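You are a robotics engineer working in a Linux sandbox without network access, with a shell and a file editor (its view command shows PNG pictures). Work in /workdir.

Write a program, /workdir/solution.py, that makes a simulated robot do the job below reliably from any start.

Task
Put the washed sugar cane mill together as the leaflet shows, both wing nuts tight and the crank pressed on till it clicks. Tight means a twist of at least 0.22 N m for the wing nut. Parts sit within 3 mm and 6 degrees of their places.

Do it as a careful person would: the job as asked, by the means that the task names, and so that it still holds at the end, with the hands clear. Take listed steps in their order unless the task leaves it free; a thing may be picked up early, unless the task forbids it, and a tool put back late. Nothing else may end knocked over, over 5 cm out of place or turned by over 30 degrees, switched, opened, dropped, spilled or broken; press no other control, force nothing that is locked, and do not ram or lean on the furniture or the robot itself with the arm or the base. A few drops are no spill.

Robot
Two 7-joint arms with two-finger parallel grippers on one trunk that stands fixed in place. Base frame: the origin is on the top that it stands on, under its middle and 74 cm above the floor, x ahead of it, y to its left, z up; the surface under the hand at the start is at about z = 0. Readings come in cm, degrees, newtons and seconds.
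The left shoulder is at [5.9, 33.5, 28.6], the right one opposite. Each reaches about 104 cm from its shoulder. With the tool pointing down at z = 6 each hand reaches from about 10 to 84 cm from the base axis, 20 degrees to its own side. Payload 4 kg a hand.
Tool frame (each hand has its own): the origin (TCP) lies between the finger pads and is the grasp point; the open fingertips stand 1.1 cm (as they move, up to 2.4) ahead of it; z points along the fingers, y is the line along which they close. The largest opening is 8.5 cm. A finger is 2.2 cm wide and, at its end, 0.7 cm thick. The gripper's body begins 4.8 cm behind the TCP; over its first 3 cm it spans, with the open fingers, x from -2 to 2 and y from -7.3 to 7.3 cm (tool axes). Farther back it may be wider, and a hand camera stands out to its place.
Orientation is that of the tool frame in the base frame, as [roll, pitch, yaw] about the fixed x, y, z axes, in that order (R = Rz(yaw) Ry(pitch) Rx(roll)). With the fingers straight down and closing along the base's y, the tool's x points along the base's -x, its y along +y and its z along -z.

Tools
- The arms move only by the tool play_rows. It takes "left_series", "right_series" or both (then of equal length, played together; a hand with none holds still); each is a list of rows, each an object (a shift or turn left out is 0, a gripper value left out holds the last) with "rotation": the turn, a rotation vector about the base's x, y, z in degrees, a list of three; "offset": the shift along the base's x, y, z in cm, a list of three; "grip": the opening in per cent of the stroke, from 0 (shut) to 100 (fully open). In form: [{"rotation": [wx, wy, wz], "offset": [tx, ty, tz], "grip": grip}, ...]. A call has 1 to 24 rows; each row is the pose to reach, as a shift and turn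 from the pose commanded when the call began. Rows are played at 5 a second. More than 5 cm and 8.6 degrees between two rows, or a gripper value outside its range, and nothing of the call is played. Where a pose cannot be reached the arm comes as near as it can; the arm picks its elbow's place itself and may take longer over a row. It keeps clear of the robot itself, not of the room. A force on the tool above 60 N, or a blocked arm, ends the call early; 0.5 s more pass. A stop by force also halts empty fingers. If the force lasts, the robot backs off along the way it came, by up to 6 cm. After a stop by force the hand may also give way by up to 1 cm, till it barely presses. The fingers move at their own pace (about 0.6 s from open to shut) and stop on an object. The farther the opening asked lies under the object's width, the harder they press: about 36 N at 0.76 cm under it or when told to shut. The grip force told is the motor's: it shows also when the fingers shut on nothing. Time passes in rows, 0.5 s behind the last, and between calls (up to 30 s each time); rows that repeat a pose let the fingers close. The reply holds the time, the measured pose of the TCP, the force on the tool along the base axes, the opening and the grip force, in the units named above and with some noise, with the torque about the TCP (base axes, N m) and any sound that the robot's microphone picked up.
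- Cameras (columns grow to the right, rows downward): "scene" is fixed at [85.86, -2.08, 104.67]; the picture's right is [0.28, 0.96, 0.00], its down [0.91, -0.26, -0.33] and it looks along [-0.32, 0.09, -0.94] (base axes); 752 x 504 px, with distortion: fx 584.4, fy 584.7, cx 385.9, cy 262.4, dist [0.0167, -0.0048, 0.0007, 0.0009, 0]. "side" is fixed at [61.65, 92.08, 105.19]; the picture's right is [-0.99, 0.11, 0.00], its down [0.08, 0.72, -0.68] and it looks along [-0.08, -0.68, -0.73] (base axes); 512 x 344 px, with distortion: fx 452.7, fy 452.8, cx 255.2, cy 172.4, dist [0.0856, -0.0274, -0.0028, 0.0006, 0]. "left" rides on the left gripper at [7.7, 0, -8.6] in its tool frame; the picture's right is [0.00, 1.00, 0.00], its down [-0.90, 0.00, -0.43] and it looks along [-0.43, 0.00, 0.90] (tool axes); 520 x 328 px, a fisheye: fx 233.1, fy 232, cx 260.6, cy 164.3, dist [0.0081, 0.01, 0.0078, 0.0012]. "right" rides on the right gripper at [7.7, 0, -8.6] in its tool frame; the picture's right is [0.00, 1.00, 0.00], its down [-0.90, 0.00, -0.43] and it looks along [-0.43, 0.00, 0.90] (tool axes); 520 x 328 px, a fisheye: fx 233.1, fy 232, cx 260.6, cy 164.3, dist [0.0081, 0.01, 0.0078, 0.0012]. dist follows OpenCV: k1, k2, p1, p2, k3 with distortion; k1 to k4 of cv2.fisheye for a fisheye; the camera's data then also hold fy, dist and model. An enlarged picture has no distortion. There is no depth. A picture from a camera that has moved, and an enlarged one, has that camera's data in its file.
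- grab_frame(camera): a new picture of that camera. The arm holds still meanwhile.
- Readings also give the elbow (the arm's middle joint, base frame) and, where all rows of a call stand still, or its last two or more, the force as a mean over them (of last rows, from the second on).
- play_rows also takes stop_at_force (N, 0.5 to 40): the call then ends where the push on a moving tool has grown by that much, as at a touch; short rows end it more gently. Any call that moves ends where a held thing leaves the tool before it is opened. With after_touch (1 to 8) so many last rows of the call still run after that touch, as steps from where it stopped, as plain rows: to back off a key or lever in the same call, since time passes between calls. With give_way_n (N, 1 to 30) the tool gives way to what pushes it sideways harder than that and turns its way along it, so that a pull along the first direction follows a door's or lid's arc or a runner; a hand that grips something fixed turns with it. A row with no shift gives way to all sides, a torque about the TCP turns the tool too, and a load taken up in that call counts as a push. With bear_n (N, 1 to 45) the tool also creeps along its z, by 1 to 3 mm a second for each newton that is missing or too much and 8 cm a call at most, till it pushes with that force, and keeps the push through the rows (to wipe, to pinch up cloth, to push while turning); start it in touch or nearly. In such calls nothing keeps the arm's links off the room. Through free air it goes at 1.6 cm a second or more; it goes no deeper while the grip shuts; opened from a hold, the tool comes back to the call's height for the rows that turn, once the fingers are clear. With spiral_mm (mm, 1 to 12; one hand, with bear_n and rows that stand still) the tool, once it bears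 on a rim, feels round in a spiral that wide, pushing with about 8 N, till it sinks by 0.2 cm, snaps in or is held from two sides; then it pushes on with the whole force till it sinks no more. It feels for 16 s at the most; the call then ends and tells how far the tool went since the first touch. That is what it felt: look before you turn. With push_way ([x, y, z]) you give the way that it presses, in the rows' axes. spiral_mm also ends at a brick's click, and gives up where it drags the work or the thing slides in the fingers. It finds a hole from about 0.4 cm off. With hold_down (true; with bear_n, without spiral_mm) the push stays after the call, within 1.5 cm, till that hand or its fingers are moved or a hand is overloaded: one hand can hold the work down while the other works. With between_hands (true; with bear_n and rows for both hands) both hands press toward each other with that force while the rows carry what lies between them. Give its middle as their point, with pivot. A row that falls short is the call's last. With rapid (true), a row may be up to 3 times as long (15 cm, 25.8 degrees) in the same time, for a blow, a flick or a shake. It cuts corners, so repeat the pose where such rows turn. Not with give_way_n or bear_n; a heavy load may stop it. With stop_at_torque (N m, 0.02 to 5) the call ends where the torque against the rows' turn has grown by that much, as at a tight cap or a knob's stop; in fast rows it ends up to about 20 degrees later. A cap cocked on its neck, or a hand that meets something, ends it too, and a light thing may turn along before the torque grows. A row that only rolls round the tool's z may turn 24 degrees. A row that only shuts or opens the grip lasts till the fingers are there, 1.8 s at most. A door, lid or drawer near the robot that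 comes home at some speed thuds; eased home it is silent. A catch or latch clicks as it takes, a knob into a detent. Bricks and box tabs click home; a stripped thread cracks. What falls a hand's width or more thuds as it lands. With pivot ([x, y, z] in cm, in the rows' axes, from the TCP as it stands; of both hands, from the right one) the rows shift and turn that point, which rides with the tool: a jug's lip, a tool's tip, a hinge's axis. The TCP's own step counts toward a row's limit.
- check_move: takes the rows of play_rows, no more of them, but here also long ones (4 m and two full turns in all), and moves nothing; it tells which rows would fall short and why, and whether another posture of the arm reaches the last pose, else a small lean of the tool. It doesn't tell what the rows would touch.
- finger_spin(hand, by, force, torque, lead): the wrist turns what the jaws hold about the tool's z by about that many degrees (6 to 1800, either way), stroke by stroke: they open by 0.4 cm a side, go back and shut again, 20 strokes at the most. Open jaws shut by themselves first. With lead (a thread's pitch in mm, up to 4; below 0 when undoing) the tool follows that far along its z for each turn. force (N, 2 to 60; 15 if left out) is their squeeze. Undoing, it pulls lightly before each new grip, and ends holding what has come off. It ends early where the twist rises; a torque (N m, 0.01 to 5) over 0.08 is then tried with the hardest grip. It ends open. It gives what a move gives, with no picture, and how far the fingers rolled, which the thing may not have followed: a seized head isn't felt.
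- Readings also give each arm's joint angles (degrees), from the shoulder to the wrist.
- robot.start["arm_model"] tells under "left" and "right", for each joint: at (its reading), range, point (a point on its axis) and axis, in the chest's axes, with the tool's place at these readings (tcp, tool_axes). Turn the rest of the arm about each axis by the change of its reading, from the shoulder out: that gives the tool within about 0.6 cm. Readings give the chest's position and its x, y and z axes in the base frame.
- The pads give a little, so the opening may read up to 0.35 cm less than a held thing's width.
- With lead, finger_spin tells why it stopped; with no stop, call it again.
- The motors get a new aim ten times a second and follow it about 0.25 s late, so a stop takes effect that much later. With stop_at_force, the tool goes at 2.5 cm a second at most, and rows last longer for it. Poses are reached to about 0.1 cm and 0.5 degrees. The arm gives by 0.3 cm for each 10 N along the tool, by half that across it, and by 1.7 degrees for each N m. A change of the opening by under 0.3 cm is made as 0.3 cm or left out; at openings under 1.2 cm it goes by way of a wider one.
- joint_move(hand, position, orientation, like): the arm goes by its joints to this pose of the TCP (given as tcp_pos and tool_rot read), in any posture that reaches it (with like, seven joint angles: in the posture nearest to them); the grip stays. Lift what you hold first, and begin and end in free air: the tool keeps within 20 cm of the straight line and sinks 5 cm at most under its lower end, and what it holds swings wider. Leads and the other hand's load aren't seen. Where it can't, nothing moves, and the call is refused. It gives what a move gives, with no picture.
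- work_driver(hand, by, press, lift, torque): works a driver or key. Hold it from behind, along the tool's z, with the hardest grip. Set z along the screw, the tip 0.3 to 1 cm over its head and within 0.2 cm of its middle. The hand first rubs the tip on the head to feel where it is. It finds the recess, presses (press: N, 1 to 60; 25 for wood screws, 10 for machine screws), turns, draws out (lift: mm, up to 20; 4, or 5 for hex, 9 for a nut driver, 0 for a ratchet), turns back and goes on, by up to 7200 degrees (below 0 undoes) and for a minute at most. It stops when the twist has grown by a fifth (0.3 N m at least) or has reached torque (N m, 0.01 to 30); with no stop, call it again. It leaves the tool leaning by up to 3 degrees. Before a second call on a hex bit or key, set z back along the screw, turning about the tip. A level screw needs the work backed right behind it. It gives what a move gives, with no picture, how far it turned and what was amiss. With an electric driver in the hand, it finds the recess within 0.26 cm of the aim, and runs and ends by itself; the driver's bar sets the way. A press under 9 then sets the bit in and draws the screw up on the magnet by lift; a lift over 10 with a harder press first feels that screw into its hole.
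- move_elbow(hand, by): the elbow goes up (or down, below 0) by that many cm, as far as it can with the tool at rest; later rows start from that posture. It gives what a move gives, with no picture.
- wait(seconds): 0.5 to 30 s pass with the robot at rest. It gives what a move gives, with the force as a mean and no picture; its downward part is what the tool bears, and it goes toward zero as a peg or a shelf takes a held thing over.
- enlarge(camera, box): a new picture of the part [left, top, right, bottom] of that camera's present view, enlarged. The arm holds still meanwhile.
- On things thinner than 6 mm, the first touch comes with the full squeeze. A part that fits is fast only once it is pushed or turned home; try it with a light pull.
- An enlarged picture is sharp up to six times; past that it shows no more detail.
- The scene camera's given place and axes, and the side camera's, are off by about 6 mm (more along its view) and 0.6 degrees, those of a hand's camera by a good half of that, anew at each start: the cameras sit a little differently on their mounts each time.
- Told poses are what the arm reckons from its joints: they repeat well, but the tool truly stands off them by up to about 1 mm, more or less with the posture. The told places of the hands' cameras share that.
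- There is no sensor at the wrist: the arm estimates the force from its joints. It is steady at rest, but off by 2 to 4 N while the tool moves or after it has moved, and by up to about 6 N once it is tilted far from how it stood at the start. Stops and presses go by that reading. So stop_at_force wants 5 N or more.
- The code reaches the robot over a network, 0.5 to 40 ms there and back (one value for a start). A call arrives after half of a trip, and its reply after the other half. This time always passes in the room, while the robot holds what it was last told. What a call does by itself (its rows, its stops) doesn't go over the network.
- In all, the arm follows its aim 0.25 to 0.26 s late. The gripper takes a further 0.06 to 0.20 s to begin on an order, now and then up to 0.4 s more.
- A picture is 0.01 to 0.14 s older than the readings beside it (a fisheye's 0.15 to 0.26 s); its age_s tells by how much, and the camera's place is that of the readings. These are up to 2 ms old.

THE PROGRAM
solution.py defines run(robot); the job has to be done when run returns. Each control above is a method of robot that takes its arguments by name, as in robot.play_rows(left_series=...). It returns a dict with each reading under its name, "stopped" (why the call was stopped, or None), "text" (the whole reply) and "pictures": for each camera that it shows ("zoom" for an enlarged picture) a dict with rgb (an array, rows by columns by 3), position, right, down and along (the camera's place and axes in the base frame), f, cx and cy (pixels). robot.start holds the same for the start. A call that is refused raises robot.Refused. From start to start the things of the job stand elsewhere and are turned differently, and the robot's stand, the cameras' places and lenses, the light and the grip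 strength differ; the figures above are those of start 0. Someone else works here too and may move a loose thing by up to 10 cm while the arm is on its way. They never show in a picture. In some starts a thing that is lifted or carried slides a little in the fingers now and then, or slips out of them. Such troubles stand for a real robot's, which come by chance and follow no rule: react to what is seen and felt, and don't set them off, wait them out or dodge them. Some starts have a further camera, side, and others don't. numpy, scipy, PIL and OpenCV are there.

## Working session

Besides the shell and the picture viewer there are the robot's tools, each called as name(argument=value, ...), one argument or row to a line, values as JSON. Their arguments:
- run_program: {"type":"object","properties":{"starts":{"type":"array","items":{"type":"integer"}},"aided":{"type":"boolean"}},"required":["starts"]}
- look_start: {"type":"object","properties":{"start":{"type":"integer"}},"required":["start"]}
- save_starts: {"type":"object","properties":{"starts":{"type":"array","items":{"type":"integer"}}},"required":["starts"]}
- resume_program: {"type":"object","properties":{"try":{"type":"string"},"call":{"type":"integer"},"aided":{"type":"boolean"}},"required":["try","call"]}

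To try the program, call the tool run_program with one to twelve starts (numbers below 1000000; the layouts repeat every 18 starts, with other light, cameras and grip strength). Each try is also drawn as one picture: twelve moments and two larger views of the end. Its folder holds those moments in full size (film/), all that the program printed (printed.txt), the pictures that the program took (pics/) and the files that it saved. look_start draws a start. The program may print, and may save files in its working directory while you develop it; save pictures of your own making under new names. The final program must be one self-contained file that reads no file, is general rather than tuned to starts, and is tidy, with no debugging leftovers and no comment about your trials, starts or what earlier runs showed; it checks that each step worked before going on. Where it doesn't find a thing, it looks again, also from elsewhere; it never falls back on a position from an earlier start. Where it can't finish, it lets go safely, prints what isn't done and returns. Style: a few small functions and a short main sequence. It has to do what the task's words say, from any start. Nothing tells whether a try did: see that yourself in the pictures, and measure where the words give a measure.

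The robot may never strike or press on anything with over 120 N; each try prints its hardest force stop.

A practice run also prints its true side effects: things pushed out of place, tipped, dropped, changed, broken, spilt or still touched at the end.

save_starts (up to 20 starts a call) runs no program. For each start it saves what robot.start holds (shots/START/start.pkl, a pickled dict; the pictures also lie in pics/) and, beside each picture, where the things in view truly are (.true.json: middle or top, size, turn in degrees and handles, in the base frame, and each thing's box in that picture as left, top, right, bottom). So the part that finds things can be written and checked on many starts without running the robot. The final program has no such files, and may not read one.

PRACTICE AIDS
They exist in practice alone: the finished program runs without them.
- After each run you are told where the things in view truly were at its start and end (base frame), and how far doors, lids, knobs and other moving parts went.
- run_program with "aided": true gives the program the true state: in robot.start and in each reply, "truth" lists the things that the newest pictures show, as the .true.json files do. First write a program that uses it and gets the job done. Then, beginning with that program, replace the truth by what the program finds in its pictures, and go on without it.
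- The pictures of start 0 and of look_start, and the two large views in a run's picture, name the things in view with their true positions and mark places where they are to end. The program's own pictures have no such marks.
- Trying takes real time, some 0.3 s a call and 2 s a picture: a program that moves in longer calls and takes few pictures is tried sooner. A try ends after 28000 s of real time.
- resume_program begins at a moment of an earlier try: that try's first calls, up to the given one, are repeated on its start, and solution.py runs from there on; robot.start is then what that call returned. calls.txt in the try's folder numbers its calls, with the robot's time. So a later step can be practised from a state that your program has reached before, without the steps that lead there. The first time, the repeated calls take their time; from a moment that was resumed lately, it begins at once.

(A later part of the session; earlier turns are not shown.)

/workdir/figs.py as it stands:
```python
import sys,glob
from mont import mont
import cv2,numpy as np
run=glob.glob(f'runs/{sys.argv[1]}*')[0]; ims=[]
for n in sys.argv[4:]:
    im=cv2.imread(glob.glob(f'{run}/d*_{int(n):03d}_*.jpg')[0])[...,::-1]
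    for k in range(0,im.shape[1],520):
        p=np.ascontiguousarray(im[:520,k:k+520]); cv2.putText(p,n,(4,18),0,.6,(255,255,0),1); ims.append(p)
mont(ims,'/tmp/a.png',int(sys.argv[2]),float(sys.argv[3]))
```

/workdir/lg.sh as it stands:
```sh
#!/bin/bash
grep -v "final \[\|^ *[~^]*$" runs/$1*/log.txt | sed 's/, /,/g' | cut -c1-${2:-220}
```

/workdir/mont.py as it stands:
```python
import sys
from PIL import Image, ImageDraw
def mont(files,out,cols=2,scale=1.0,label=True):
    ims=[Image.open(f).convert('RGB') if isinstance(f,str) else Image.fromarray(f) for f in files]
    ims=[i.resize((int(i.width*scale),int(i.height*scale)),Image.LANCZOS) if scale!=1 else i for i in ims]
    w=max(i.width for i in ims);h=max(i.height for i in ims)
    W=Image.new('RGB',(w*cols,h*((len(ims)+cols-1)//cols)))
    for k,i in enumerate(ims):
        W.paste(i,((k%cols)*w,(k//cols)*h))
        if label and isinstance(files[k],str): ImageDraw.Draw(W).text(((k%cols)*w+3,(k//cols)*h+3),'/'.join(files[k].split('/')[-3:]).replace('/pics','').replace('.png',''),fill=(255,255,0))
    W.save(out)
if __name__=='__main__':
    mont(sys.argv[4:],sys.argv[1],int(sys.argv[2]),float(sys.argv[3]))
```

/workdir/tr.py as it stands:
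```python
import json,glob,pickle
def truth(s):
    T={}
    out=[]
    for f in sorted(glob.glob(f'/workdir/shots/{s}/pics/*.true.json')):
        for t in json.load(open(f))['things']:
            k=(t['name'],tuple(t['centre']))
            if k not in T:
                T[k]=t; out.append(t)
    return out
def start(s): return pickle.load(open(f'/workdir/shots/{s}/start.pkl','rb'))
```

```bash
cd /workdir && cat dev_tail.py dev_watch.py; cat t_plan.py; cat offline.py; cat /tmp/edit.py; ls runs | tail -20; ls runs/030_start44 | head -50
```

```text
# ================================================================ DEV HARNESS
import pickle, time, sys, io, os, base64, traceback, zlib
DEV = dict(n=0, fig=0, t0=time.time(), truth={})
_G = globals()
import types
sys.modules['sol'] = _m = types.ModuleType('sol')
for _n in ('Bench', 'Arm', 'Thing', 'Grip'):
    if _n in _G: _G[_n].__module__ = 'sol'; setattr(_m, _n, _G[_n])
_LOG = open('log.txt', 'w') if __name__ != 'offline' else sys.stdout
class _P(pickle.Pickler):
    def persistent_id(self, o):
        if isinstance(o, Kind): return ('kind', [k for k, v in _G.items() if v is o][0])
        if isinstance(o, Shape):
            for k, v in _G.items():
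                if v is o: return ('shape', k)
                if isinstance(v, Kind) and v.shape is o: return ('kshape', k)
            return ('fingers', round(float(o.solids[1][:, 1].min() * 2), 1))
        if isinstance(o, Proxy): return ('robot', '')
        if isinstance(o, Picture): return ('pic', (o.data, o.mount, o.screens))
class _U(pickle.Unpickler):
    def persistent_load(self, p):
        t, k = p
        if t in ('kind', 'shape'): return _G[k]
        if t == 'kshape': return _G[k].shape
        if t == 'fingers': return fingers_shape(k)
        if t == 'pic': return Picture(*k)
        return DEV.get('robot')
    def find_class(self, m, n):
        return _G[n] if n in ('Bench', 'Arm', 'Thing', 'Grip') else super().find_class(m, n)
def dumps(o):
    b = io.BytesIO(); _P(b).dump(o); return b.getvalue()
def loads(b): return _U(io.BytesIO(b)).load()
def say(*a): print(f"[{DEV['n']} {time.time()-DEV['t0']:.0f}s]", *a, file=_LOG, flush=True)
def six(p): return np.r_[p[:3, 3].round(2), rotvec_of(p).round(1)].tolist()
class Proxy:
    def __init__(self, robot):
        self.r, self.start, self.Refused = robot, robot.start, robot.Refused
        self.note(robot.start)
    def note(self, r):
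        for t in r.get('truth') or []: DEV['truth'].setdefault(t['name'], {})[tuple(t['centre'])] = (DEV['n'], t)
    def __getattr__(self, name):
        def f(**k):
            try: r = getattr(self.r, name)(**k)
            except self.Refused as e:
                say('REFUSED', name, e); raise
            DEV['n'] += 1; self.note(r)
            extra = [l for l in r['text'].split('\n') if l and not l.startswith(('left_', 'right_', 'left joints', 'right joints', 'time_s', 'chest', 'truth'))] if name not in ('enlarge', 'grab_frame') else []
            if r['stopped'] or extra: say('   ', name, ' '.join(extra).replace('the force on the tool changed by as much as was asked; the commanded pose now lies on the row\'s line, as far along as the tool got', 'FORCE')[:600])
            return r
        return f
def dev_overlay(pic, items):
    im = np.ascontiguousarray(pic.data['rgb'].copy())
    for shape, pose, screens in items:
        for p in pic.edges(shape, pose, screens)[1]:
            u, v = p.round().astype(int); im[v, u] = (255, 0, 0)
    return im
def dev_save(tag, ims):
    DEV['fig'] += 1
    cv2.imwrite(f"d{DEV['n']:04d}_{DEV['fig']:03d}_{tag}.jpg", np.hstack(ims)[..., ::-1], [cv2.IMWRITE_JPEG_QUALITY, 92])
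def dev_truth(thing):
    names = [n for n in DEV['truth'] if thing.kind.name.split()[-1] in n and thing.kind.name.split()[0] in n]
    c = [v for n in names for v in DEV['truth'][n].values()]
    if not c: return ''
    n, t = min(c, key=lambda v: np.linalg.norm(thing.middle - v[1]['centre']))
    return f"err {(thing.middle - t['centre']).round(2).tolist()} yaw {np.degrees(np.arctan2(thing.pose[1,0],thing.pose[0,0])):.1f}/{t['yaw']} tilt {tilt_of(thing.pose[:3,2],Z):.1f}/{t['tilt']} (call {n})"
def checkpoint(bench, tag):
    open(f"ck_{DEV['n']:04d}_{tag}.pkl", 'wb').write(dumps((bench, {k: v for k, v in bench.robot.start.items()}, DEV['n'])))
    say('CHECKPOINT', tag)
def restore(robot, blob):
    DEV['robot'] = robot
    now = robot.start
    bench, start, DEV['n'] = loads(zlib.decompress(base64.b64decode(blob)))
    robot.start = start
    bench.left.readings.update({k: v for k, v in now.items() if k.startswith(('left_', 'right_'))})
    return bench
def watch(name, after=None, before=None):
    if name not in _G: return
    f = _G[name]
    def g(*a, **k):
        if before: before(*a, **k)
        r = f(*a, **k)
        if after: after(r, *a, **k)
        return r
    _G[name] = g
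watch('calibrate', lambda r, bench, arm: say('calibrated', arm.side, six(arm.mount), dev_truth(bench.frame)))
_fit = fit
def fit(scene, spread, reaches, start=0.0):
    r = _fit(scene, spread, reaches, start)
    DEV['last'] = (scene, r)
    return r
def show_last(tag):
    scene, (numbers, shares) = DEV['last']
    ims = {}
    for pic, cam, shape, pose, screens in scene(numbers):
        ims.setdefault(id(pic), (pic, []))[1].append((shape, pic.pose @ inv(cam) @ pose, screens))
    ims = [dev_overlay(*v) for v in ims.values()]
    h = max(i.shape[0] for i in ims)
    dev_save(tag, [np.pad(i, ((0, h - i.shape[0]), (0, 0), (0, 0))) for i in ims])
    return np.round(shares, 2).tolist()
watch('calibrate', lambda r, bench, arm: say('   shares', show_last('cal')))
watch('sightings', lambda r, bench, picture, kind, *a: say('sightings', kind.name, [(round(float(m), 2), round(float(s), 2)) for m, s, p in r], dev_truth(Thing(kind, r[0][2])) if r else ''))
def _added(r, bench, picture, kind, *a):
    t = bench.things[-1]
    if kind is SIEVE:
        say('final', [(t.kind.name, dev_truth(t)) for t in bench.things])
        dev_save('survey', [cv2.resize(dev_overlay(picture, [(t.shape, t.pose, []) for t in bench.things]), None, fx=1, fy=1)])
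watch('add_best', _added)
watch('add_leaflet', lambda r, bench, p: say('leaflet', dev_truth(bench.things[-1])))
def _refined(r, pictures, shape, pose, spread, screens, doubt, pivot=None):
    caller = sys._getframe(2).f_code.co_name
    if caller == 'at_rest': caller = sys._getframe(3).f_code.co_name
    if caller == '<genexpr>': caller = sys._getframe(3).f_code.co_name.replace('see_', '')
    if caller == 'slid': return
    if caller in ('sightings', 'calibrate', 'add_leaflet'): return
    name = [v.name for v in _G.values() if isinstance(v, Kind) and v.shape is shape]
    pv = shift(*apply(pose, shape.centre)) if pivot is None else pivot
    d = six(inv(pv) @ r[0] @ inv(pose) @ pv)
    ims = [dev_overlay(p, [(shape, r[0], screens)]) for p in pictures]
    dev_save(caller, ims)
    kind = [v for v in _G.values() if isinstance(v, Kind) and v.shape is shape]
    say('  ', caller, name, 'moved', d, 'share', round(r[1], 2), 'fig', DEV['fig'], dev_truth(Thing(kind[0], r[0])) if kind and shape is not FRAME.shape else '')
    open(f"f{DEV['fig']:03d}.pkl", 'wb').write(dumps((pictures, shape, pose, spread, screens, doubt, pivot, r)))
watch('refine', _refined)
watch('inspect', lambda r, bench, thing, spot: r and dev_save('inspect', [dev_overlay(r, [(thing.shape, thing.pose, [])])]))
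watch('plan', lambda r, bench, thing, goal: say('plan', thing.kind.name, r[0].side, 'grip', (GRIPS[thing.kind]+[r[1].grip]).index(r[1].grip), 'final', r[2], 'pick', r[0].posture(r[1].start @ r[1].grip.pose).round().tolist(), 'put', r[0].posture(r[1].end @ r[1].grip.pose).round().tolist(), six(r[1].end)[:3]))
watch('take', lambda r, bench, arm, thing, carry, first: say('taken', thing.kind.name, 'width', arm.width, 'force', arm.reading('gripper_force'), arm.reading('wrist_force').tolist(), 'in hand', six(arm.in_hand @ carry.grip.pose)))
_sw = Arm.set_width
def _set_width(self, w):
    _sw(self, w)
    if w == 0 and sys._getframe(1).f_code.co_name != 'tighten': say('   shut to', self.width, self.reading('wrist_force').tolist())
Arm.set_width = _set_width
watch('let_go', before=lambda bench, arm: arm.held and say('let go at', six(inv(DEV['bench'].frame.pose) @ arm.pose @ arm.in_hand), 'z', round((arm.pose @ arm.in_hand)[2, 3], 2), 'force', arm.reading('wrist_force').tolist()))
def dev_elbow(arm): return round(float(np.linalg.norm(arm.reading('elbow') - arm.links(arm.posture(arm.pose))[1][:3, 3])), 1)
def dev_state(arm, tag): say(tag, six(inv(DEV['bench'].frame.pose) @ arm.pose @ arm.in_hand), 'F', arm.reading('wrist_force').tolist(), 'T', arm.reading('wrist_torque').tolist(), 'w', arm.width, 'roll', arm.posture(arm.pose).round()[5], 'elbow', dev_elbow(arm), arm.readings['time_s'])
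watch('lower_in', lambda r, bench, arm, seat: dev_state(arm, 'lowered'))
watch('is_tight', lambda r, arm: dev_state(arm, f'tight {r}'), lambda arm: dev_state(arm, 'stopped'))

def print(*a, **k): say('PRINT', *a) if 'file' not in k else __import__('builtins').print(*a, **k)
watch('press_on', lambda r, bench, arm, seat: dev_state(arm, 'pressed'))
watch('bear', lambda r, arm, way, force: dev_state(arm, f'bear {force} went {r:.2f}'))
watch('hold_mill', lambda r, bench, arm: say('holder', arm.posture(arm.pose).round().tolist(), arm.reading('wrist_force').tolist()))
watch('add_best', lambda r, bench, picture, kind: say('merit', kind.name, round(float(r), 2)))
_cnt = {}
watch('fit_part', lambda r, bench, thing: checkpoint(bench, thing.kind.name.split()[-1]))
watch('tighten', lambda r, bench, thing: checkpoint(bench, 'tight'))
watch('survey', lambda r, bench: checkpoint(bench, 'survey'))

def dev_true(thing, where):
    names = [n for n in DEV['truth'] if thing.kind.name.split()[-1] in n and thing.kind.name.split()[0] in n]
    c = [v for n in names for v in DEV['truth'][n].values() if v[0] == DEV['n']]
    return min(c, key=lambda v: np.linalg.norm(where - v[1]['centre']))[1] if c else None
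_sh = see_held
def see_held(bench, arm, picture, *a):
    thing, before = arm.held, arm.in_hand
    t = dev_true(thing, thing.kind.middle(arm.pose @ before))
    try: _sh(bench, arm, picture, *a)
    finally:
        dev_save('held', [dev_overlay(picture, [(thing.shape, thing.pose, bench.placed())])])
        open(f"h{DEV['fig']:03d}.pkl", 'wb').write(dumps((picture, thing.kind, arm.pose, before, arm.width, bench.placed(), t, a, DEV.get('takes', 0))))
        d = inv(arm.pose)[:3, :3] @ (thing.middle - t['centre']) if t else np.zeros(3)
        say('   held', thing.kind.name, 'moved', six(arm.in_hand @ inv(before))[3:], (thing.kind.middle(arm.in_hand) - thing.kind.middle(before)).round(2).tolist(), 'fig', DEV['fig'], 'toolerr', d.round(2).tolist(), dev_truth(thing))
def _track(name):
    for arm in (DEV['bench'].arms if 'bench' in DEV else []):
        key = 'track' + arm.side
        if not arm.held or arm.held.seat is not None: DEV.pop(key, 0); continue
        t = dev_true(arm.held, arm.held.kind.middle(arm.pose @ arm.in_hand))
        if t:
            c = apply(inv(arm.pose), t['centre'])
            if key in DEV and np.linalg.norm(c - DEV[key]) > 0.2:
                say('SLIDE', arm.held.kind.name, (c - DEV[key]).round(2).tolist(), 'down in tool', (-arm.pose[2, :3]).round(1).tolist(), 'at', arm.pose[:3, 3].round().tolist(), t['yaw'], t['tilt'], sys._getframe(4).f_code.co_name); DEV[key] = c
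            DEV.setdefault(key, c)
_call = Arm.call
def _c(self, control, **k):
    r = _call(self, control, **k); _track(control); return r
Arm.call = _c
watch('take', before=lambda *a: DEV.update(takes=DEV.get('takes', 0) + 1))
exec(open('/workdir/offline.py').read())
import time
class Sim:
    Refused=RuntimeError
    def __init__(self,b): self.b=b; self.rows=0; self.worst=(99,'')
    def wait(self,**k): return {}
    def play_rows(self,rapid=False,**k):
        for arm in self.b.arms:
            rows=k.get(arm.side+'_series')
            if not rows: continue
            st=arm.pose; prev=st
            for r in rows:
                p=turn(r.get('rotation',[0,0,0]))@st; p[:3,3]=st[:3,3]+r.get('offset',[0,0,0])
                d,a=gap(prev,p); assert d<=(15 if rapid else 5) and (a<=(25.8 if rapid else 8.6) or d<0.01 and a<=24),(d,a); prev=p; self.rows+=1
                s=arm.slack(p)
                if s<self.worst[0]: self.worst=(round(s),arm.side,arm.posture(p).round().tolist())
            w=rows[-1].get('grip'); w=None if w is None else (w*0.085 or DEV['w'])
            set_pose(arm,p,w)
        DEV['stop']=DEV.get('stop',0)-('stop_at_torque' in k)
        return {'stopped':'torque' if 'stop_at_torque' in k and DEV['stop']<=0 else None}
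Arm.raise_elbow=lambda self: None
Arm.look=lambda self,points=None: 'pic'
refine=lambda pictures,shape,pose,*a: (pose,0.8)
sightings=lambda bench,picture,kind,spots,cell,thing: [(3,0.8,thing.pose)]
_plan=plan
def plan(bench,thing,goal):
    t0=time.time(); arm,c,final=_plan(bench,thing,goal); DEV['w']=c.grip.width
    DEV['out'].append(f"{arm.side[0]}{(GRIPS[thing.kind]+[c.grip]).index(c.grip) if c.grip.play<1 else 'P'}"+('' if final else f"@{c.end[0,3]:.0f},{c.end[1,3]:.0f}")+f"({c.cost:.0f}"+(f" {time.time()-t0:.0f}s)" if time.time()-t0>3 else ')'))
    return arm,c,final
KINDS=[globals()[k] for k in sys.argv[1].split(',')] if sys.argv[1]!='all' else [PAN,SIEVE,LOWER,BLOCK,DRIVE,PLATE,NUT,CRANK]
is_tight=lambda arm: True
def bear(arm,way,f):
    arm.heard='snap'; o=b.other(arm)
    if f>20: DEV['out'].append('gap %.1f holder %s'%(clearance(arm.body(arm.pose,2.6)[:4],o.body(o.pose,5.6)[:4],9),six(inv(b.frame.pose)@o.pose)[3:]))
_hm=hold_mill
def hold_mill(b,arm):
    w=DEV['w']; DEV['w']=5.6; _hm(b,arm); DEV['w']=w; DEV['out'].append('H%d'%b.room(arm,arm.pose,5.6,4,*b.things))
for s in map(int,sys.argv[2:]):
    b=load_ck(f'benches/{s}.pkl'); b.robot=sim=Sim(b); DEV['out']=[]
    for a in b.arms: a.robot=sim; a.heard=''
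    for board in b.all_of(*BOARDS): board.pose = board.kind.nearest(board.pose, b.frame.pose)
    for kind in (PAN,SIEVE,LOWER,BLOCK,DRIVE,PLATE,NUT,CRANK):
        for thing,seat in zip(b.all_of(kind),SEATS[kind]):
            if kind in KINDS:
                DEV['out'].append('| '+kind.name.split()[-1])
                try:
                    fit_part(b,thing)
                    if kind is NUT and thing.seat is not None: DEV['w']=0.35; DEV['stop']=3; tighten(b,thing)
                    if thing.seat is None and not any(a.held for a in b.arms): raise Trouble('loops')
                except Trouble as e:
                    DEV['out'].append(f'!!! {e} @{thing.middle.round()}')
                    for a in b.arms: a.held=None; set_pose(a,parking(a))
            thing.seat=[q for q in SEATS[kind] if all(o.seat is None or gap(q,o.seat)[0]>2 for o in b.all_of(kind))][0] if thing.seat is None else thing.seat; b.set_frame(b.frame.pose)
    print(s,f'yaw {rotvec_of(b.frame.pose)[2]:.0f}',' '.join(DEV['out']),'rows',sim.rows,'slack',sim.worst,flush=True)
import os; os.environ["OPENBLAS_NUM_THREADS"]="1"; os.environ["OMP_NUM_THREADS"]="1"
import glob,pickle,json,sys,os
_main=__name__
__name__='offline'
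exec('\n\n'.join(open(f).read() for f in sorted(glob.glob('/workdir/src/[a-z]_*.py')))+open('/workdir/dev_tail.py').read())
from mont import mont
import tr
class Mock:
    def __init__(self,s): self.start=tr.start(s%18)
def set_pose(arm,pose,width=None):
    arm.readings[arm.side+'_tcp_pos']=pose[:3,3].tolist(); arm.readings[arm.side+'_tool_rot']=Rotation.from_matrix(pose[:3,:3]).as_euler('xyz',degrees=True).tolist()
    if width is not None: arm.readings[arm.side+'_gripper_width']=width
def load_ck(f):
    bench,start,n=loads(open(f,'rb').read()); return bench
def load_pic(f,arm=None,width=8.5,mount=np.eye(4)):
    d=json.load(open(f[:-4]+'.json')); d={k:np.array(v) if isinstance(v,list) else v for k,v in d.items()}; d['rgb']=cv2.imread(f)[...,::-1].copy()
    P=Picture(d,mount)
    if arm: P.screens=gripper(P.told@inv(arm.camera),width)[:1]
    return P
def show(pics,items,out='/tmp/a.png',cols=3,scale=1):
    mont([dev_overlay(p,[(s,q,[]) for s,q in items]) for p in pics],out,cols,scale)
def sub(f,a,b):
    s=open(f).read(); assert s.count(a)==1,(f,a,s.count(a)); open(f,'w').write(s.replace(a,b))
def between_(f,a,b,new):
    s=open(f).read(); i=s.index(a); j=s.index(b,i) if b else len(s); open(f,'w').write(s[:i]+new+s[j:])
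021_start4
022_start4
023_start4
024_start4
025_start4
026_start4
027_start4
028_start4
029_start36
029_start37
029_start38
030_start39
030_start40
030_start41
030_start42
030_start43
030_start44
030_start45
030_start46
030_start47
calls.txt
ck_0060_survey.pkl
ck_0102_pan.pkl
ck_0134_sieve.pkl
ck_0169_roller.pkl
ck_0232_block.pkl
ck_0266_block.pkl
ck_0300_roller.pkl
ck_0334_plate.pkl
ck_0370_nut.pkl
ck_0479_tight.pkl
ck_0547_nut.pkl
ck_0659_tight.pkl
ck_0779_crank.pkl
ck_0787_end.pkl
d0038_001_cal.jpg
d0060_002_cal.jpg
d0060_003_survey.jpg
d0070_004_inspect.jpg
d0075_005_grasp.jpg
d0080_006_held.jpg
d0086_007_see_frame.jpg
d0086_008_held.jpg
d0089_009_see_frame.jpg
d0089_010_held.jpg
d0093_011_see_frame.jpg
d0093_012_held.jpg
d0096_013_see_frame.jpg
d0096_014_held.jpg
d0102_015_check_seat.jpg
d0102_016_check_seat.jpg
d0109_017_inspect.jpg
d0115_018_grasp.jpg
d0120_019_held.jpg
d0125_020_see_frame.jpg
d0125_021_held.jpg
d0128_022_see_frame.jpg
d0128_023_held.jpg
d0134_024_check_seat.jpg
d0134_025_check_seat.jpg
d0144_026_inspect.jpg
d0150_027_grasp.jpg
d0155_028_held.jpg
d0160_029_see_frame.jpg
d0160_030_held.jpg
d0163_031_see_frame.jpg
d0163_032_held.jpg
d0169_033_check_seat.jpg
d0169_034_check_seat.jpg
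d0178_035_inspect.jpg
```

```bash
cd /workdir && ./lg.sh 030_start44 200 | tail -70
```

```text
[588 894s]     move_elbow left hand out of reach,approached as far as the arm can: row 1
[596 907s]     move_elbow left hand out of reach,approached as far as the arm can: row 1
[604 922s]     move_elbow left hand out of reach,approached as far as the arm can: row 1
[612 940s]     move_elbow left hand out of reach,approached as far as the arm can: row 1
[620 953s]     move_elbow left hand out of reach,approached as far as the arm can: row 1
[628 968s]     move_elbow left hand out of reach,approached as far as the arm can: row 1
[636 981s]     move_elbow left hand out of reach,approached as far as the arm can: row 1
[644 996s]     move_elbow left hand out of reach,approached as far as the arm can: row 1
[652 1010s]     move_elbow left hand out of reach,approached as far as the arm can: row 1
[655 1015s]     play_rows stopped in row 12 (left hand): the torque grew by the amount asked; the commanded pose is now the measured one
[655 1015s] stopped [-5.16,5.7,13.82,0.1,0.1,-128.2] F [0.3,0.3,1.0] T [-0.08,-0.16,-0.03] w 0.4 roll -7.0 elbow 0.1 1049.5
[657 1018s] tight True [-5.14,5.69,13.82,0.2,-0.1,-133.4] F [0.2,0.1,0.8] T [-0.21,-0.11,0.52] w 0.4 roll -2.0 elbow 0.2 1051.7
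[657 1018s] let go at [-5.14,5.69,13.82,0.2,-0.1,-133.4] z 13.82 force [0.2,0.1,0.8]
[659 1019s] CHECKPOINT tight
[666 1024s] sightings crank [(3.24,0.94),(3.24,0.94),(3.24,0.94),(1.11,0.29),(0.99,0.28),(0.89,0.23)] err [0.06,-0.01,-0.01] yaw 88.0/178.0 tilt 89.8/90 (call 666)
[666 1025s] plan crank left grip 21 final False pick [33.0,58.0,87.0,-38.0,70.0,-30.0] put [39.0,47.0,116.0,-84.0,45.0,143.0] [50.79,36.17,1.0]
[671 1029s]    grasp ['crank'] moved [0.0,0.0,0.02,0.1,0.1,-0.1] share 0.82 fig 97 err [0.06,-0.0,0.02] yaw 87.8/178.0 tilt 89.9/90 (call 671)
[674 1031s]    shut to 2.59 [-0.2,-0.7,3.3]
[675 1031s] taken crank width 2.59 force 39.9 [-0.4,-1.2,1.0] in hand [0.0,0.0,-0.0,0.0,0.0,0.0]
[676 1033s]     play_rows stopped in row 13 (left hand): the held thing left the tool; the commanded pose is now the measured one
[676 1033s] PRINT g: the crank has left the fingers
[683 1037s] sightings crank [] 
[688 1043s] sightings crank [(3.01,0.84),(3.01,0.85),(1.75,0.4),(1.49,0.43),(1.16,0.26),(1.13,0.33)] err [0.16,0.03,-0.38] yaw 54.9/146.0 tilt 90.3/90 (call 688)
[693 1047s] sightings crank [(3.0,0.83),(2.98,0.82),(1.26,0.34),(1.24,0.37),(1.17,0.34),(0.74,0.25)] err [-0.03,0.07,-0.41] yaw 56.2/146.0 tilt 90.7/90 (call 693)
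[693 1053s] plan crank left grip 30 final False pick [-2.0,51.0,82.0,0.0,47.0,31.0] put [5.0,42.0,102.0,-1.0,35.0,6.0] [56.75,35.67,2.1]
[698 1057s]    grasp ['crank'] moved [0.01,0.02,0.06,0.2,0.5,-0.6] share 0.68 fig 99 err [-0.03,0.1,-0.35] yaw 55.6/146.0 tilt 91.2/90 (call 698)
[701 1059s]    shut to 0.79 [0.8,0.5,1.8]
[702 1060s] taken crank width 0.79 force 39.4 [0.9,-0.2,-0.9] in hand [0.0,-0.0,-0.0,0.0,0.0,-0.0]
[704 1063s]     move_elbow left hand out of reach,approached as far as the arm can: row 1
[707 1066s] let go at [24.6,-12.83,2.12,89.9,-5.3,-5.1] z 2.12 force [0.7,-0.3,4.0]
[714 1072s] sightings crank [(3.16,0.92),(3.15,0.92),(3.14,0.92),(1.07,0.26),(0.9,0.24),(0.84,0.27)] err [0.01,0.0,-0.03] yaw 89.9/180.0 tilt 89.5/90 (call 714)
[714 1074s] plan crank left grip 21 final False pick [35.0,57.0,89.0,-38.0,69.0,-29.0] put [40.0,47.0,116.0,-83.0,45.0,142.0] [50.79,36.67,1.0]
[717 1077s]     move_elbow left hand out of reach,approached as far as the arm can: row 1
[720 1079s]    grasp ['crank'] moved [0.0,0.0,0.02,0.1,0.4,-0.1] share 0.84 fig 101 err [0.01,0.0,-0.01] yaw 89.8/180.0 tilt 89.9/90 (call 720)
[723 1080s]    shut to 2.59 [-0.2,0.5,3.7]
[724 1081s] taken crank width 2.59 force 39.8 [0.3,-0.2,0.7] in hand [0.0,0.0,-0.0,0.0,-0.0,0.0]
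[725 1084s] SLIDE crank [-0.17,-0.07,0.24] down in tool [-0.6,-0.3,0.7] at [54.0,44.0,8.0] 67.0 20 go
[727 1085s]     move_elbow left hand out of reach,approached as far as the arm can: row 1
[730 1087s]     play_rows stopped in row 5 (left hand): FORCE
[730 1087s] let go at [26.32,-7.04,1.25,-25.4,-77.5,-29.9] z 1.25 force [-0.2,0.4,4.4]
[737 1092s] sightings crank [(3.06,0.85),(3.0,0.81),(1.56,0.46),(1.53,0.28),(0.99,0.21),(0.89,0.21)] err [-0.03,0.05,0.04] yaw 60.4/60.0 tilt 80.5/10 (call 737)
[737 1093s] plan crank left grip 0 final True pick [-16.0,42.0,119.0,70.0,32.0,-142.0] put [16.0,38.0,126.0,-68.0,55.0,-20.0] [42.17,16.68,10.55]
[740 1097s]     move_elbow left hand out of reach,approached as far as the arm can: row 1
[743 1099s]    grasp ['crank'] moved [0.01,0.0,-0.03,0.3,0.1,0.0] share 0.74 fig 103 err [-0.02,0.05,0.01] yaw 58.9/60.0 tilt 80.7/10 (call 743)
[746 1101s]    shut to 2.56 [1.3,-2.4,1.8]
[748 1103s]    held crank moved [-0.1,-0.1,0.3] [0.18,0.09,0.11] fig 104 toolerr [0.03,0.13,0.14] err [0.06,0.12,-0.1] yaw 58.6/60.0 tilt 80.3/10 (call 745)
[749 1104s] taken crank width 2.56 force 39.7 [1.1,-0.9,-0.9] in hand [0.18,0.06,0.11,-0.1,-0.1,0.3]
[750 1105s]     move_elbow left hand out of reach,approached as far as the arm can: row 1
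[755 1113s]    see_frame ['frame'] moved [-0.07,-0.05,0.05,-0.0,0.0,-0.0] share 0.82 fig 105 
[755 1114s]    held crank moved [-0.1,-0.1,0.0] [-0.01,-0.0,0.01] fig 106 toolerr [-0.03,0.08,0.13] err [0.09,-0.11,-0.06] yaw 96.4/6.0 tilt 0.2/90 (call 755)
[758 1117s]    see_frame ['frame'] moved [0.07,0.03,0.0,-0.0,0.1,-0.0] share 0.85 fig 107 
[758 1118s]    held crank moved [-0.1,-0.1,0.0] [-0.01,0.01,0.01] fig 108 toolerr [-0.06,0.03,0.13] err [0.05,-0.14,-0.04] yaw 96.4/-54.0 tilt 0.4/90 (call 758)
[764 1129s]    shut to 5.6 [-0.9,-0.2,-0.9]
[764 1129s] holder [49.0,42.0,75.0,0.0,63.0,132.0] [-0.9,-0.2,-0.9]
[766 1132s]    see_frame ['frame'] moved [0.04,-0.02,-0.01,-0.0,0.0,0.1] share 0.79 fig 109 
[766 1133s]    held crank moved [-0.0,-0.0,0.0] [-0.0,-0.0,0.0] fig 110 toolerr [-0.02,0.12,0.2] err [0.04,-0.15,-0.12] yaw 96.5/-5.0 tilt 0.2/90 (call 759)
[769 1139s]    see_frame ['frame'] moved [-0.01,-0.0,0.01,-0.0,0.0,0.0] share 0.82 fig 111 
[769 1139s]    held crank moved [-0.0,-0.0,-0.0] [-0.0,0.0,0.0] fig 112 toolerr [-0.06,0.04,0.15] err [0.06,-0.14,-0.05] yaw 96.5/-6.0 tilt 0.2/90 (call 769)
[772 1150s]     play_rows heard: snap
[772 1150s] bear 30 went 0.27 [7.17,3.67,10.45,0.0,-1.1,0.4] F [-9.9,28.1,2.9] T [0.16,0.25,-0.27] w 2.56 roll -22.0 elbow 4.3 1208.7
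[773 1154s] bear 1 went -0.02 [7.17,3.72,10.49,-0.1,-0.1,0.0] F [-0.6,3.1,-2.7] T [0.03,0.14,0.15] w 2.56 roll -21.0 elbow 4.5 1211.3
[773 1154s] pressed [7.17,3.72,10.49,-0.1,-0.1,0.0] F [-0.6,3.1,-2.7] T [0.03,0.14,0.15] w 2.56 roll -21.0 elbow 4.5 1211.3
[773 1154s] let go at [7.17,3.72,10.49,-0.1,-0.1,0.0] z 10.5 force [-0.6,3.1,-2.7]
[775 1159s] let go at [-0.02,3.73,12.97,0.4,-0.1,0.1] z 12.98 force [-2.6,-1.3,-0.6]
[779 1162s]    check_seat ['crank'] moved [0.02,-0.15,-0.01,-0.0,0.0,-0.3] share 0.83 fig 113 err [0.03,-0.12,-0.0] yaw 96.1/-150.0 tilt 0.0/90 (call 779)
[779 1162s]    check_seat ['crank'] moved [0.03,-0.18,-0.06,-0.5,0.0,-0.4] share 0.83 fig 114 err [0.04,-0.14,-0.05] yaw 96.1/-150.0 tilt 0.5/90 (call 779)
[779 1162s] CHECKPOINT crank
[787 1170s] ALL DONE
[787 1170s] CHECKPOINT end
[787 1170s] cpu 131.341472374
```

```bash
cd /workdir && ls runs/030_start44/film | head -20; ls runs/030_start44/*.png; python3 figs.py 030_start44 3 1 97 101 104 110 113 114
```

```text
00_0s.png
01_45s.png
02_83s.png
03_158s.png
04_216s.png
05_298s.png
06_415s.png
07_578s.png
08_802s.png
09_939s.png
10_1102s.png
11_1231s.png
runs/030_start44/film.png
```

View /tmp/a.png

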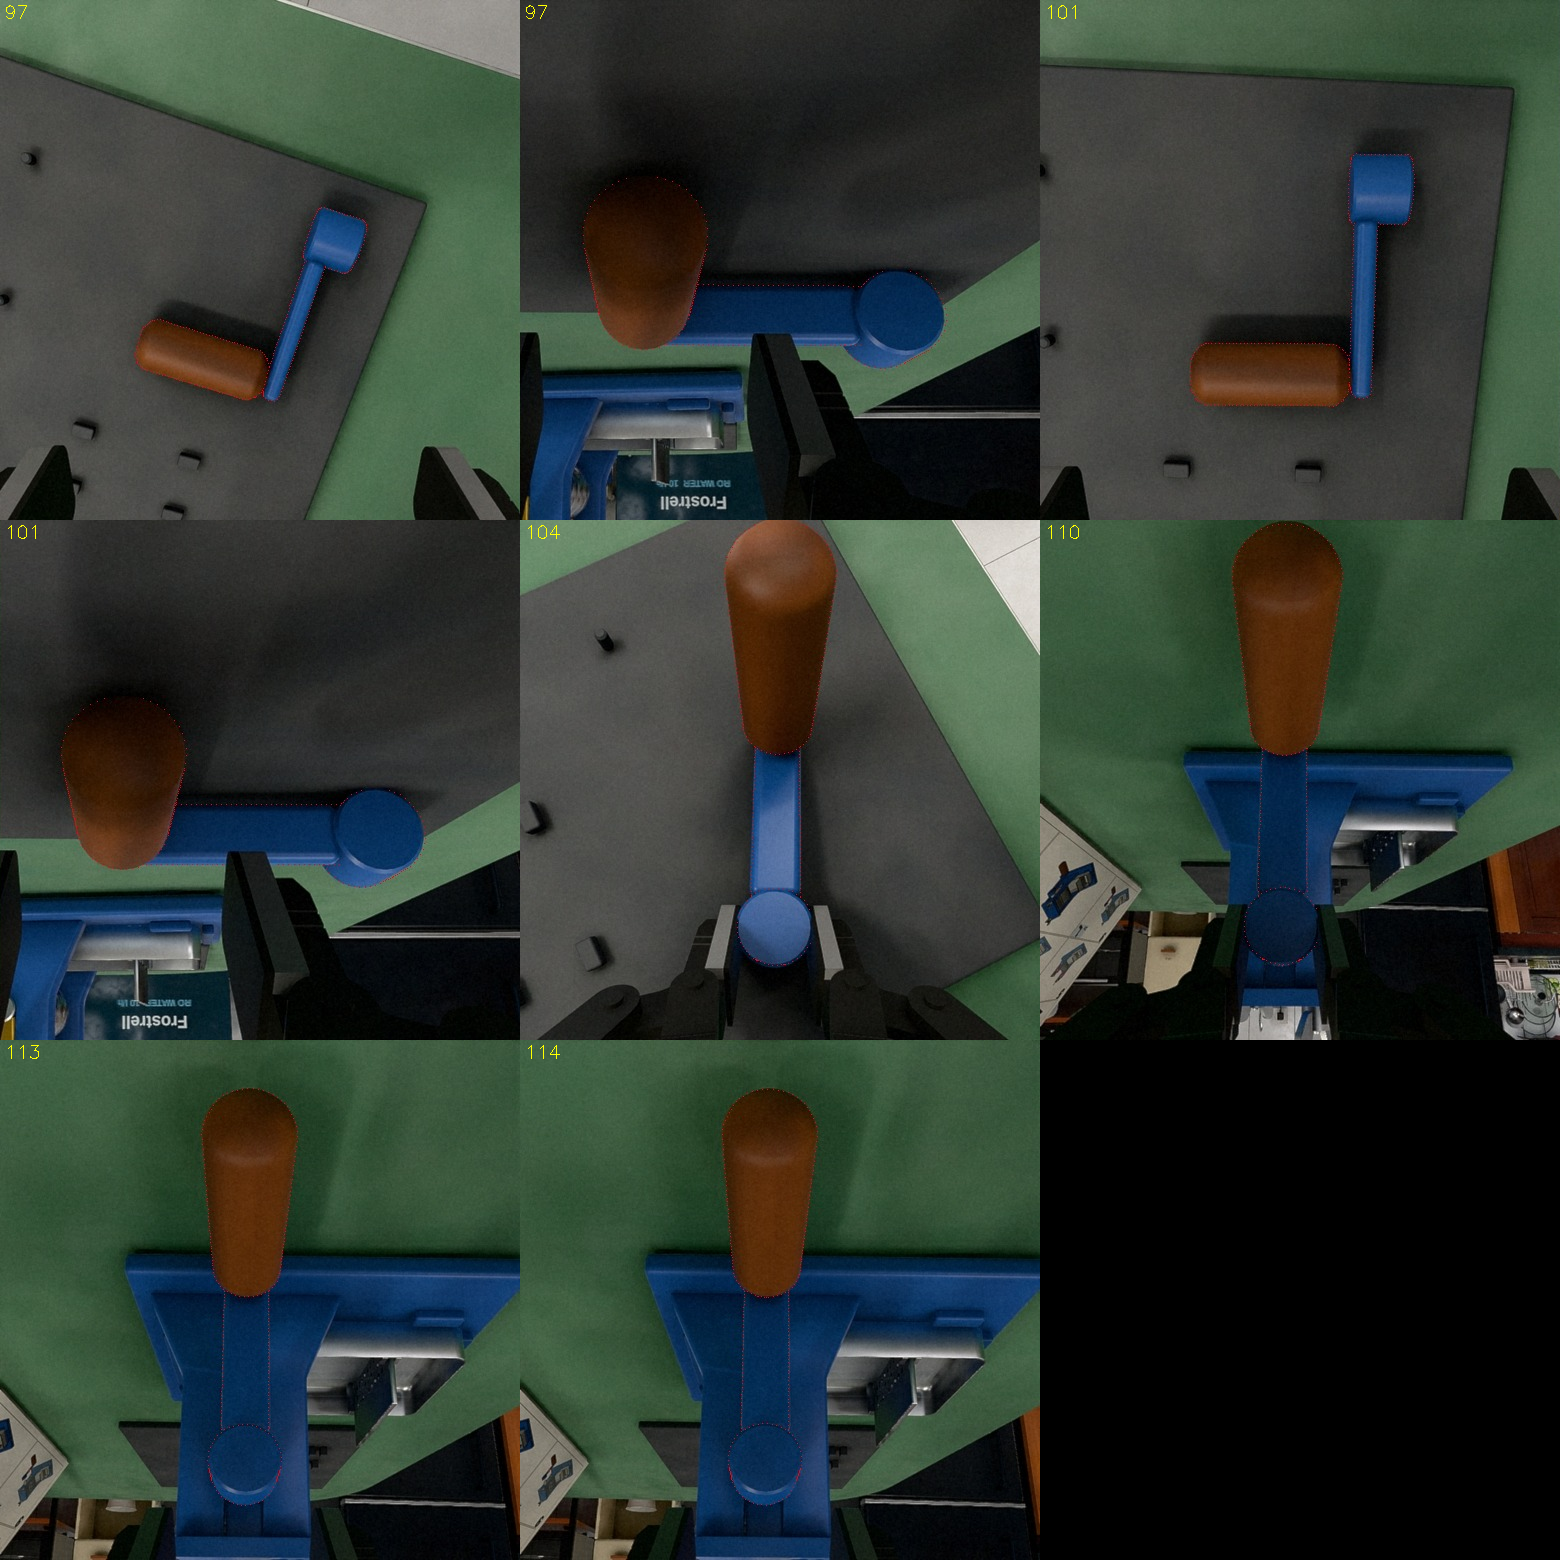

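```bash
cd /workdir && for s in 41 46 43 45 40; do echo == $s; ./lg.sh 030_start$s 230 | grep "calibrated\|shares\|PRINT\|merit frame\|sightings frame" | head -14; done; ./lg.sh 030_start43 230 | grep -B12 -m1 "in the way"
```

```text
== 41
[15 21s] sightings frame [(2.39,0.66),(2.39,0.66),(1.58,0.31),(1.34,0.26),(0.87,0.16),(0.7,0.13)] err [-1.86,-1.01,-0.15] yaw 99.3/99.0 tilt 0.0/0 (call 15)
[15 21s] merit frame 2.39
[37 44s] PRINT g: the frame is not where it seemed to be
[52 63s] sightings frame [(2.39,0.66),(2.38,0.66),(1.71,0.36),(1.34,0.26),(0.87,0.16),(0.7,0.13)] err [-1.86,-1.02,-0.15] yaw 99.3/99.0 tilt 0.0/0 (call 52)
[52 63s] merit frame 2.39
[74 93s] PRINT g: the frame is not where it seemed to be
[74 93s] PRINT Trouble('g failed 2 times')
== 46
[15 20s] sightings frame [(2.42,0.66),(2.42,0.66),(2.42,0.66),(2.42,0.66),(1.47,0.29),(1.47,0.29)] err [0.92,0.69,-0.15] yaw 126.9/126.0 tilt 0.0/0 (call 15)
[15 20s] merit frame 2.42
[37 49s] calibrated right [0.02,0.22,0.88,0.0,0.3,-0.0] err [-0.01,0.0,0.15] yaw 125.5/126.0 tilt 0.0/0 (call 37)
[37 49s]    shares [0.88,0.9,0.91,0.85]
[58 75s] calibrated left [0.33,0.15,-0.13,0.4,-0.2,0.6] err [0.33,0.28,0.15] yaw 125.0/126.0 tilt 0.0/0 (call 58)
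[58 75s]    shares [0.27,0.47,0.68,0.82]
[371 628s] PRINT g: the wing nut is not between the fingers
[389 648s] PRINT g: the wing nut has moved
[407 665s] PRINT g: the wing nut has moved
[425 682s] PRINT g: the wing nut has moved
[443 699s] PRINT g: the wing nut has moved
[443 699s] PRINT Trouble('g failed 5 times')
== 43
[15 24s] sightings frame [(2.77,0.82),(2.77,0.82),(2.08,0.49),(2.08,0.49),(2.08,0.49),(0.87,0.1)] err [0.61,-1.66,-0.15] yaw 72.1/73.0 tilt 0.0/0 (call 15)
[15 24s] merit frame 2.77
[37 46s] calibrated right [-0.18,-0.04,0.54,-0.1,0.4,0.4] err [-0.0,0.06,0.17] yaw 72.4/73.0 tilt 0.0/0 (call 37)
[37 46s]    shares [0.83,0.77,0.83,0.85]
[59 70s] calibrated left [0.02,-0.41,-0.02,-0.1,0.1,-0.0] err [-0.04,-0.03,0.16] yaw 72.8/73.0 tilt 0.0/0 (call 59)
[59 70s]    shares [0.84,0.92,0.84,0.85]
[318 556s] PRINT g: something is in the way of the hand at the wing nut
[333 568s] PRINT g: something is in the way of the hand at the wing nut
[348 580s] PRINT g: something is in the way of the hand at the wing nut
[363 593s] PRINT g: something is in the way of the hand at the wing nut
[378 607s] PRINT g: something is in the way of the hand at the wing nut
[378 607s] PRINT Trouble('g failed 5 times')
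== 45
[15 18s] sightings frame [(2.67,0.84),(2.67,0.84),(1.36,0.31),(0.97,0.2),(0.9,0.2),(0.71,0.12)] err [-0.14,0.26,-0.15] yaw 139.4/140.0 tilt 0.0/0 (call 15)
[15 18s] merit frame 2.67
[37 38s] calibrated right [-0.29,0.23,-0.49,0.3,-0.5,0.4] err [-0.04,0.06,0.15] yaw 139.4/140.0 tilt 0.0/0 (call 37)
[37 39s]    shares [0.79,0.85,0.83,0.83]
[57 57s] calibrated left [-0.31,0.11,0.13,0.5,0.1,-0.1] err [0.0,-0.03,0.15] yaw 139.6/140.0 tilt 0.0/0 (call 57)
[57 57s]    shares [0.8,0.83,0.71,0.83]
[499 782s] PRINT g: the frame is not where it was
== 40
[15 20s] sightings frame [(2.73,0.87),(2.73,0.87),(1.54,0.39),(1.54,0.39),(1.22,0.29),(0.77,0.12)] err [-0.2,-0.17,-0.14] yaw 102.5/102.0 tilt 0.0/0 (call 15)
[15 20s] merit frame 2.73
[36 44s] calibrated right [-0.24,-0.11,-0.39,-0.1,0.1,-0.1] err [-0.01,0.05,0.15] yaw 102.3/102.0 tilt 0.0/0 (call 36)
[36 44s]    shares [0.78,0.81,0.74,0.76]
[58 68s] calibrated left [0.04,0.06,-0.01,-0.3,0.1,-0.4] err [0.01,-0.01,0.15] yaw 102.6/102.0 tilt 0.0/0 (call 58)
[58 68s]    shares [0.78,0.84,0.82,0.81]
[517 784s] PRINT g: the wing nut has moved
[722 1074s] PRINT g: the frame is not where it was
[726 1081s] PRINT g: row 10 steps farther than a row can; nothing moved
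[729 1084s] PRINT g: row 8 steps farther than a row can; nothing moved
[732 1088s] PRINT g: row 8 steps farther than a row can; nothing moved
[736 1091s] PRINT g: row 8 steps farther than a row can; nothing moved
[736 1091s] PRINT Trouble('g failed 5 times')
[292 530s]    held top plate moved [-0.0,-0.0,0.1] [-0.0,-0.0,0.01] fig 64 toolerr [-0.03,-0.06,-0.05] err [0.03,-0.01,0.05] yaw 72.6/73.0 tilt 0.2/0 (call 290)
[295 533s]    see_frame ['frame'] moved [-0.01,-0.02,0.03,-0.0,-0.0,-0.0] share 0.9 fig 65 
[295 533s]    held top plate moved [-0.0,-0.0,0.0] [-0.0,-0.0,0.01] fig 66 toolerr [0.02,-0.0,-0.01] err [0.01,0.02,0.01] yaw 72.6/73.0 tilt 0.2/0 (call 295)
[297 536s] lowered [0.06,3.72,13.03,-0.1,-0.1,-0.1] F [-0.1,0.5,-2.6] T [0.15,-0.01,0.16] w 5.59 roll -37.0 elbow 6.5 423.8
[297 536s] let go at [0.06,3.72,13.03,-0.1,-0.1,-0.1] z 13.05 force [-0.1,0.5,-2.6]
[301 539s]    check_seat ['top plate'] moved [0.08,0.04,-0.02,0.0,-0.0,0.0] share 0.78 fig 67 err [-0.04,0.01,-0.04] yaw 72.5/73.0 tilt 0.0/0 (call 297)
[301 539s]    check_seat ['top plate'] moved [0.04,0.13,0.26,1.9,-1.2,0.4] share 0.7 fig 68 err [-0.08,0.11,0.23] yaw 72.9/73.0 tilt 2.2/0 (call 297)
[301 539s] CHECKPOINT plate
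[310 547s] sightings wing nut [(2.32,0.79),(2.23,0.74),(1.5,0.45),(1.46,0.43),(1.25,0.34),(0.6,0.17)] err [0.01,0.03,-0.01] yaw 83.8/84.0 tilt 90.8/90 (call 310)
[310 549s] plan wing nut left grip 2 final True pick [-3.0,51.0,82.0,0.0,48.0,3.0] put [-1.0,69.0,81.0,-76.0,98.0,152.0] [51.08,0.87,14.43]
[315 553s]    grasp ['wing nut'] moved [0.0,0.0,0.04,-0.1,-0.5,-0.4] share 0.73 fig 70 err [0.01,0.03,0.03] yaw 83.5/84.0 tilt 90.4/90 (call 315)
[317 555s]     play_rows stopped in row 2 (left hand): FORCE
[318 556s] PRINT g: something is in the way of the hand at the wing nut
```

```bash
cd /workdir && sed -n 312,320p runs/030_start43/calls.txt | cut -c1-700; ./lg.sh 030_start43 230 | sed -n '/^\[318/,/^\[379/p'; python3 figs.py 030_start43 2 1 70 72
```

```text
312 445.5 s play_rows
313 446.4 s play_rows
314 447.4 s wait
315 447.4 s enlarge
316 448.6 s play_rows
317 451.1 s play_rows
318 452.1 s play_rows
319 453.2 s wait
320 454.2 s wait
[318 556s] PRINT g: something is in the way of the hand at the wing nut
[325 560s] sightings wing nut [(2.19,0.78),(2.06,0.73),(1.36,0.48),(1.32,0.44),(1.22,0.39),(0.56,0.18)] err [-0.0,0.05,-0.01] yaw 83.7/84.0 tilt 90.8/90 (call 325)
[325 562s] plan wing nut left grip 2 final True pick [-3.0,51.0,82.0,0.0,48.0,3.0] put [-1.0,69.0,81.0,-76.0,98.0,152.0] [51.08,0.87,14.43]
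[330 566s]    grasp ['wing nut'] moved [0.0,-0.0,0.0,-0.7,-0.5,-0.3] share 0.75 fig 72 err [0.0,0.04,-0.0] yaw 83.6/84.0 tilt 90.4/90 (call 330)
[332 567s]     play_rows stopped in row 2 (left hand): FORCE
[333 568s] PRINT g: something is in the way of the hand at the wing nut
[340 572s] sightings wing nut [(2.41,0.79),(2.35,0.75),(1.7,0.47),(1.57,0.43),(1.48,0.38),(1.45,0.37)] err [-0.01,0.0,-0.0] yaw 84.0/84.0 tilt 90.7/90 (call 340)
[340 574s] plan wing nut left grip 2 final True pick [-3.0,51.0,82.0,0.0,48.0,3.0] put [-1.0,69.0,81.0,-76.0,98.0,152.0] [51.08,0.87,14.43]
[345 578s]    grasp ['wing nut'] moved [0.01,-0.01,0.02,-1.5,-0.5,-0.0] share 0.68 fig 74 err [-0.0,-0.01,0.01] yaw 84.2/84.0 tilt 90.2/90 (call 345)
[347 579s]     play_rows stopped in row 2 (left hand): FORCE
[348 580s] PRINT g: something is in the way of the hand at the wing nut
[355 584s] sightings wing nut [(2.26,0.8),(2.13,0.73),(1.39,0.44),(1.36,0.43),(1.25,0.39),(1.1,0.36)] err [0.0,-0.02,-0.01] yaw 84.1/84.0 tilt 90.8/90 (call 355)
[355 586s] plan wing nut left grip 2 final True pick [-3.0,51.0,82.0,0.0,48.0,3.0] put [-1.0,69.0,81.0,-76.0,98.0,152.0] [51.08,0.87,14.43]
[360 591s]    grasp ['wing nut'] moved [0.01,-0.02,0.06,-1.4,-0.5,-0.1] share 0.69 fig 76 err [0.01,-0.04,0.04] yaw 84.2/84.0 tilt 90.4/90 (call 360)
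[362 593s]     play_rows stopped in row 2 (left hand): FORCE
[363 593s] PRINT g: something is in the way of the hand at the wing nut
[370 598s] sightings wing nut [(2.34,0.79),(2.24,0.75),(1.57,0.48),(1.49,0.44),(1.28,0.35),(1.27,0.36)] err [-0.02,0.0,-0.01] yaw 84.1/84.0 tilt 90.7/90 (call 370)
[370 599s] plan wing nut left grip 2 final True pick [-3.0,51.0,82.0,0.0,48.0,3.0] put [-1.0,69.0,81.0,-76.0,98.0,152.0] [51.08,0.87,14.43]
[375 604s]    grasp ['wing nut'] moved [-0.0,0.0,-0.04,-0.6,-0.3,-0.3] share 0.78 fig 78 err [-0.02,0.0,-0.05] yaw 83.9/84.0 tilt 90.4/90 (call 375)
[377 606s]     play_rows stopped in row 2 (left hand): FORCE
[378 607s] PRINT g: something is in the way of the hand at the wing nut
Traceback (most recent call last):
  File "solution.py",line 1765,in run
    try: dev_main(bench)
  File "solution.py",line 1755,in dev_main
    if thing.seat is None: attempt(bench,5,fit_part,thing)
  File "solution.py",line 1548,in attempt
    raise Trouble(f'{step.__name__} failed {tries} times')
<run_path>.Trouble: g failed 5 times
[378 607s] PRINT Trouble('g failed 5 times')
[378 607s] [0.81,0.78]
[378 607s] CHECKPOINT end
[378 607s] cpu 133.235218509
```

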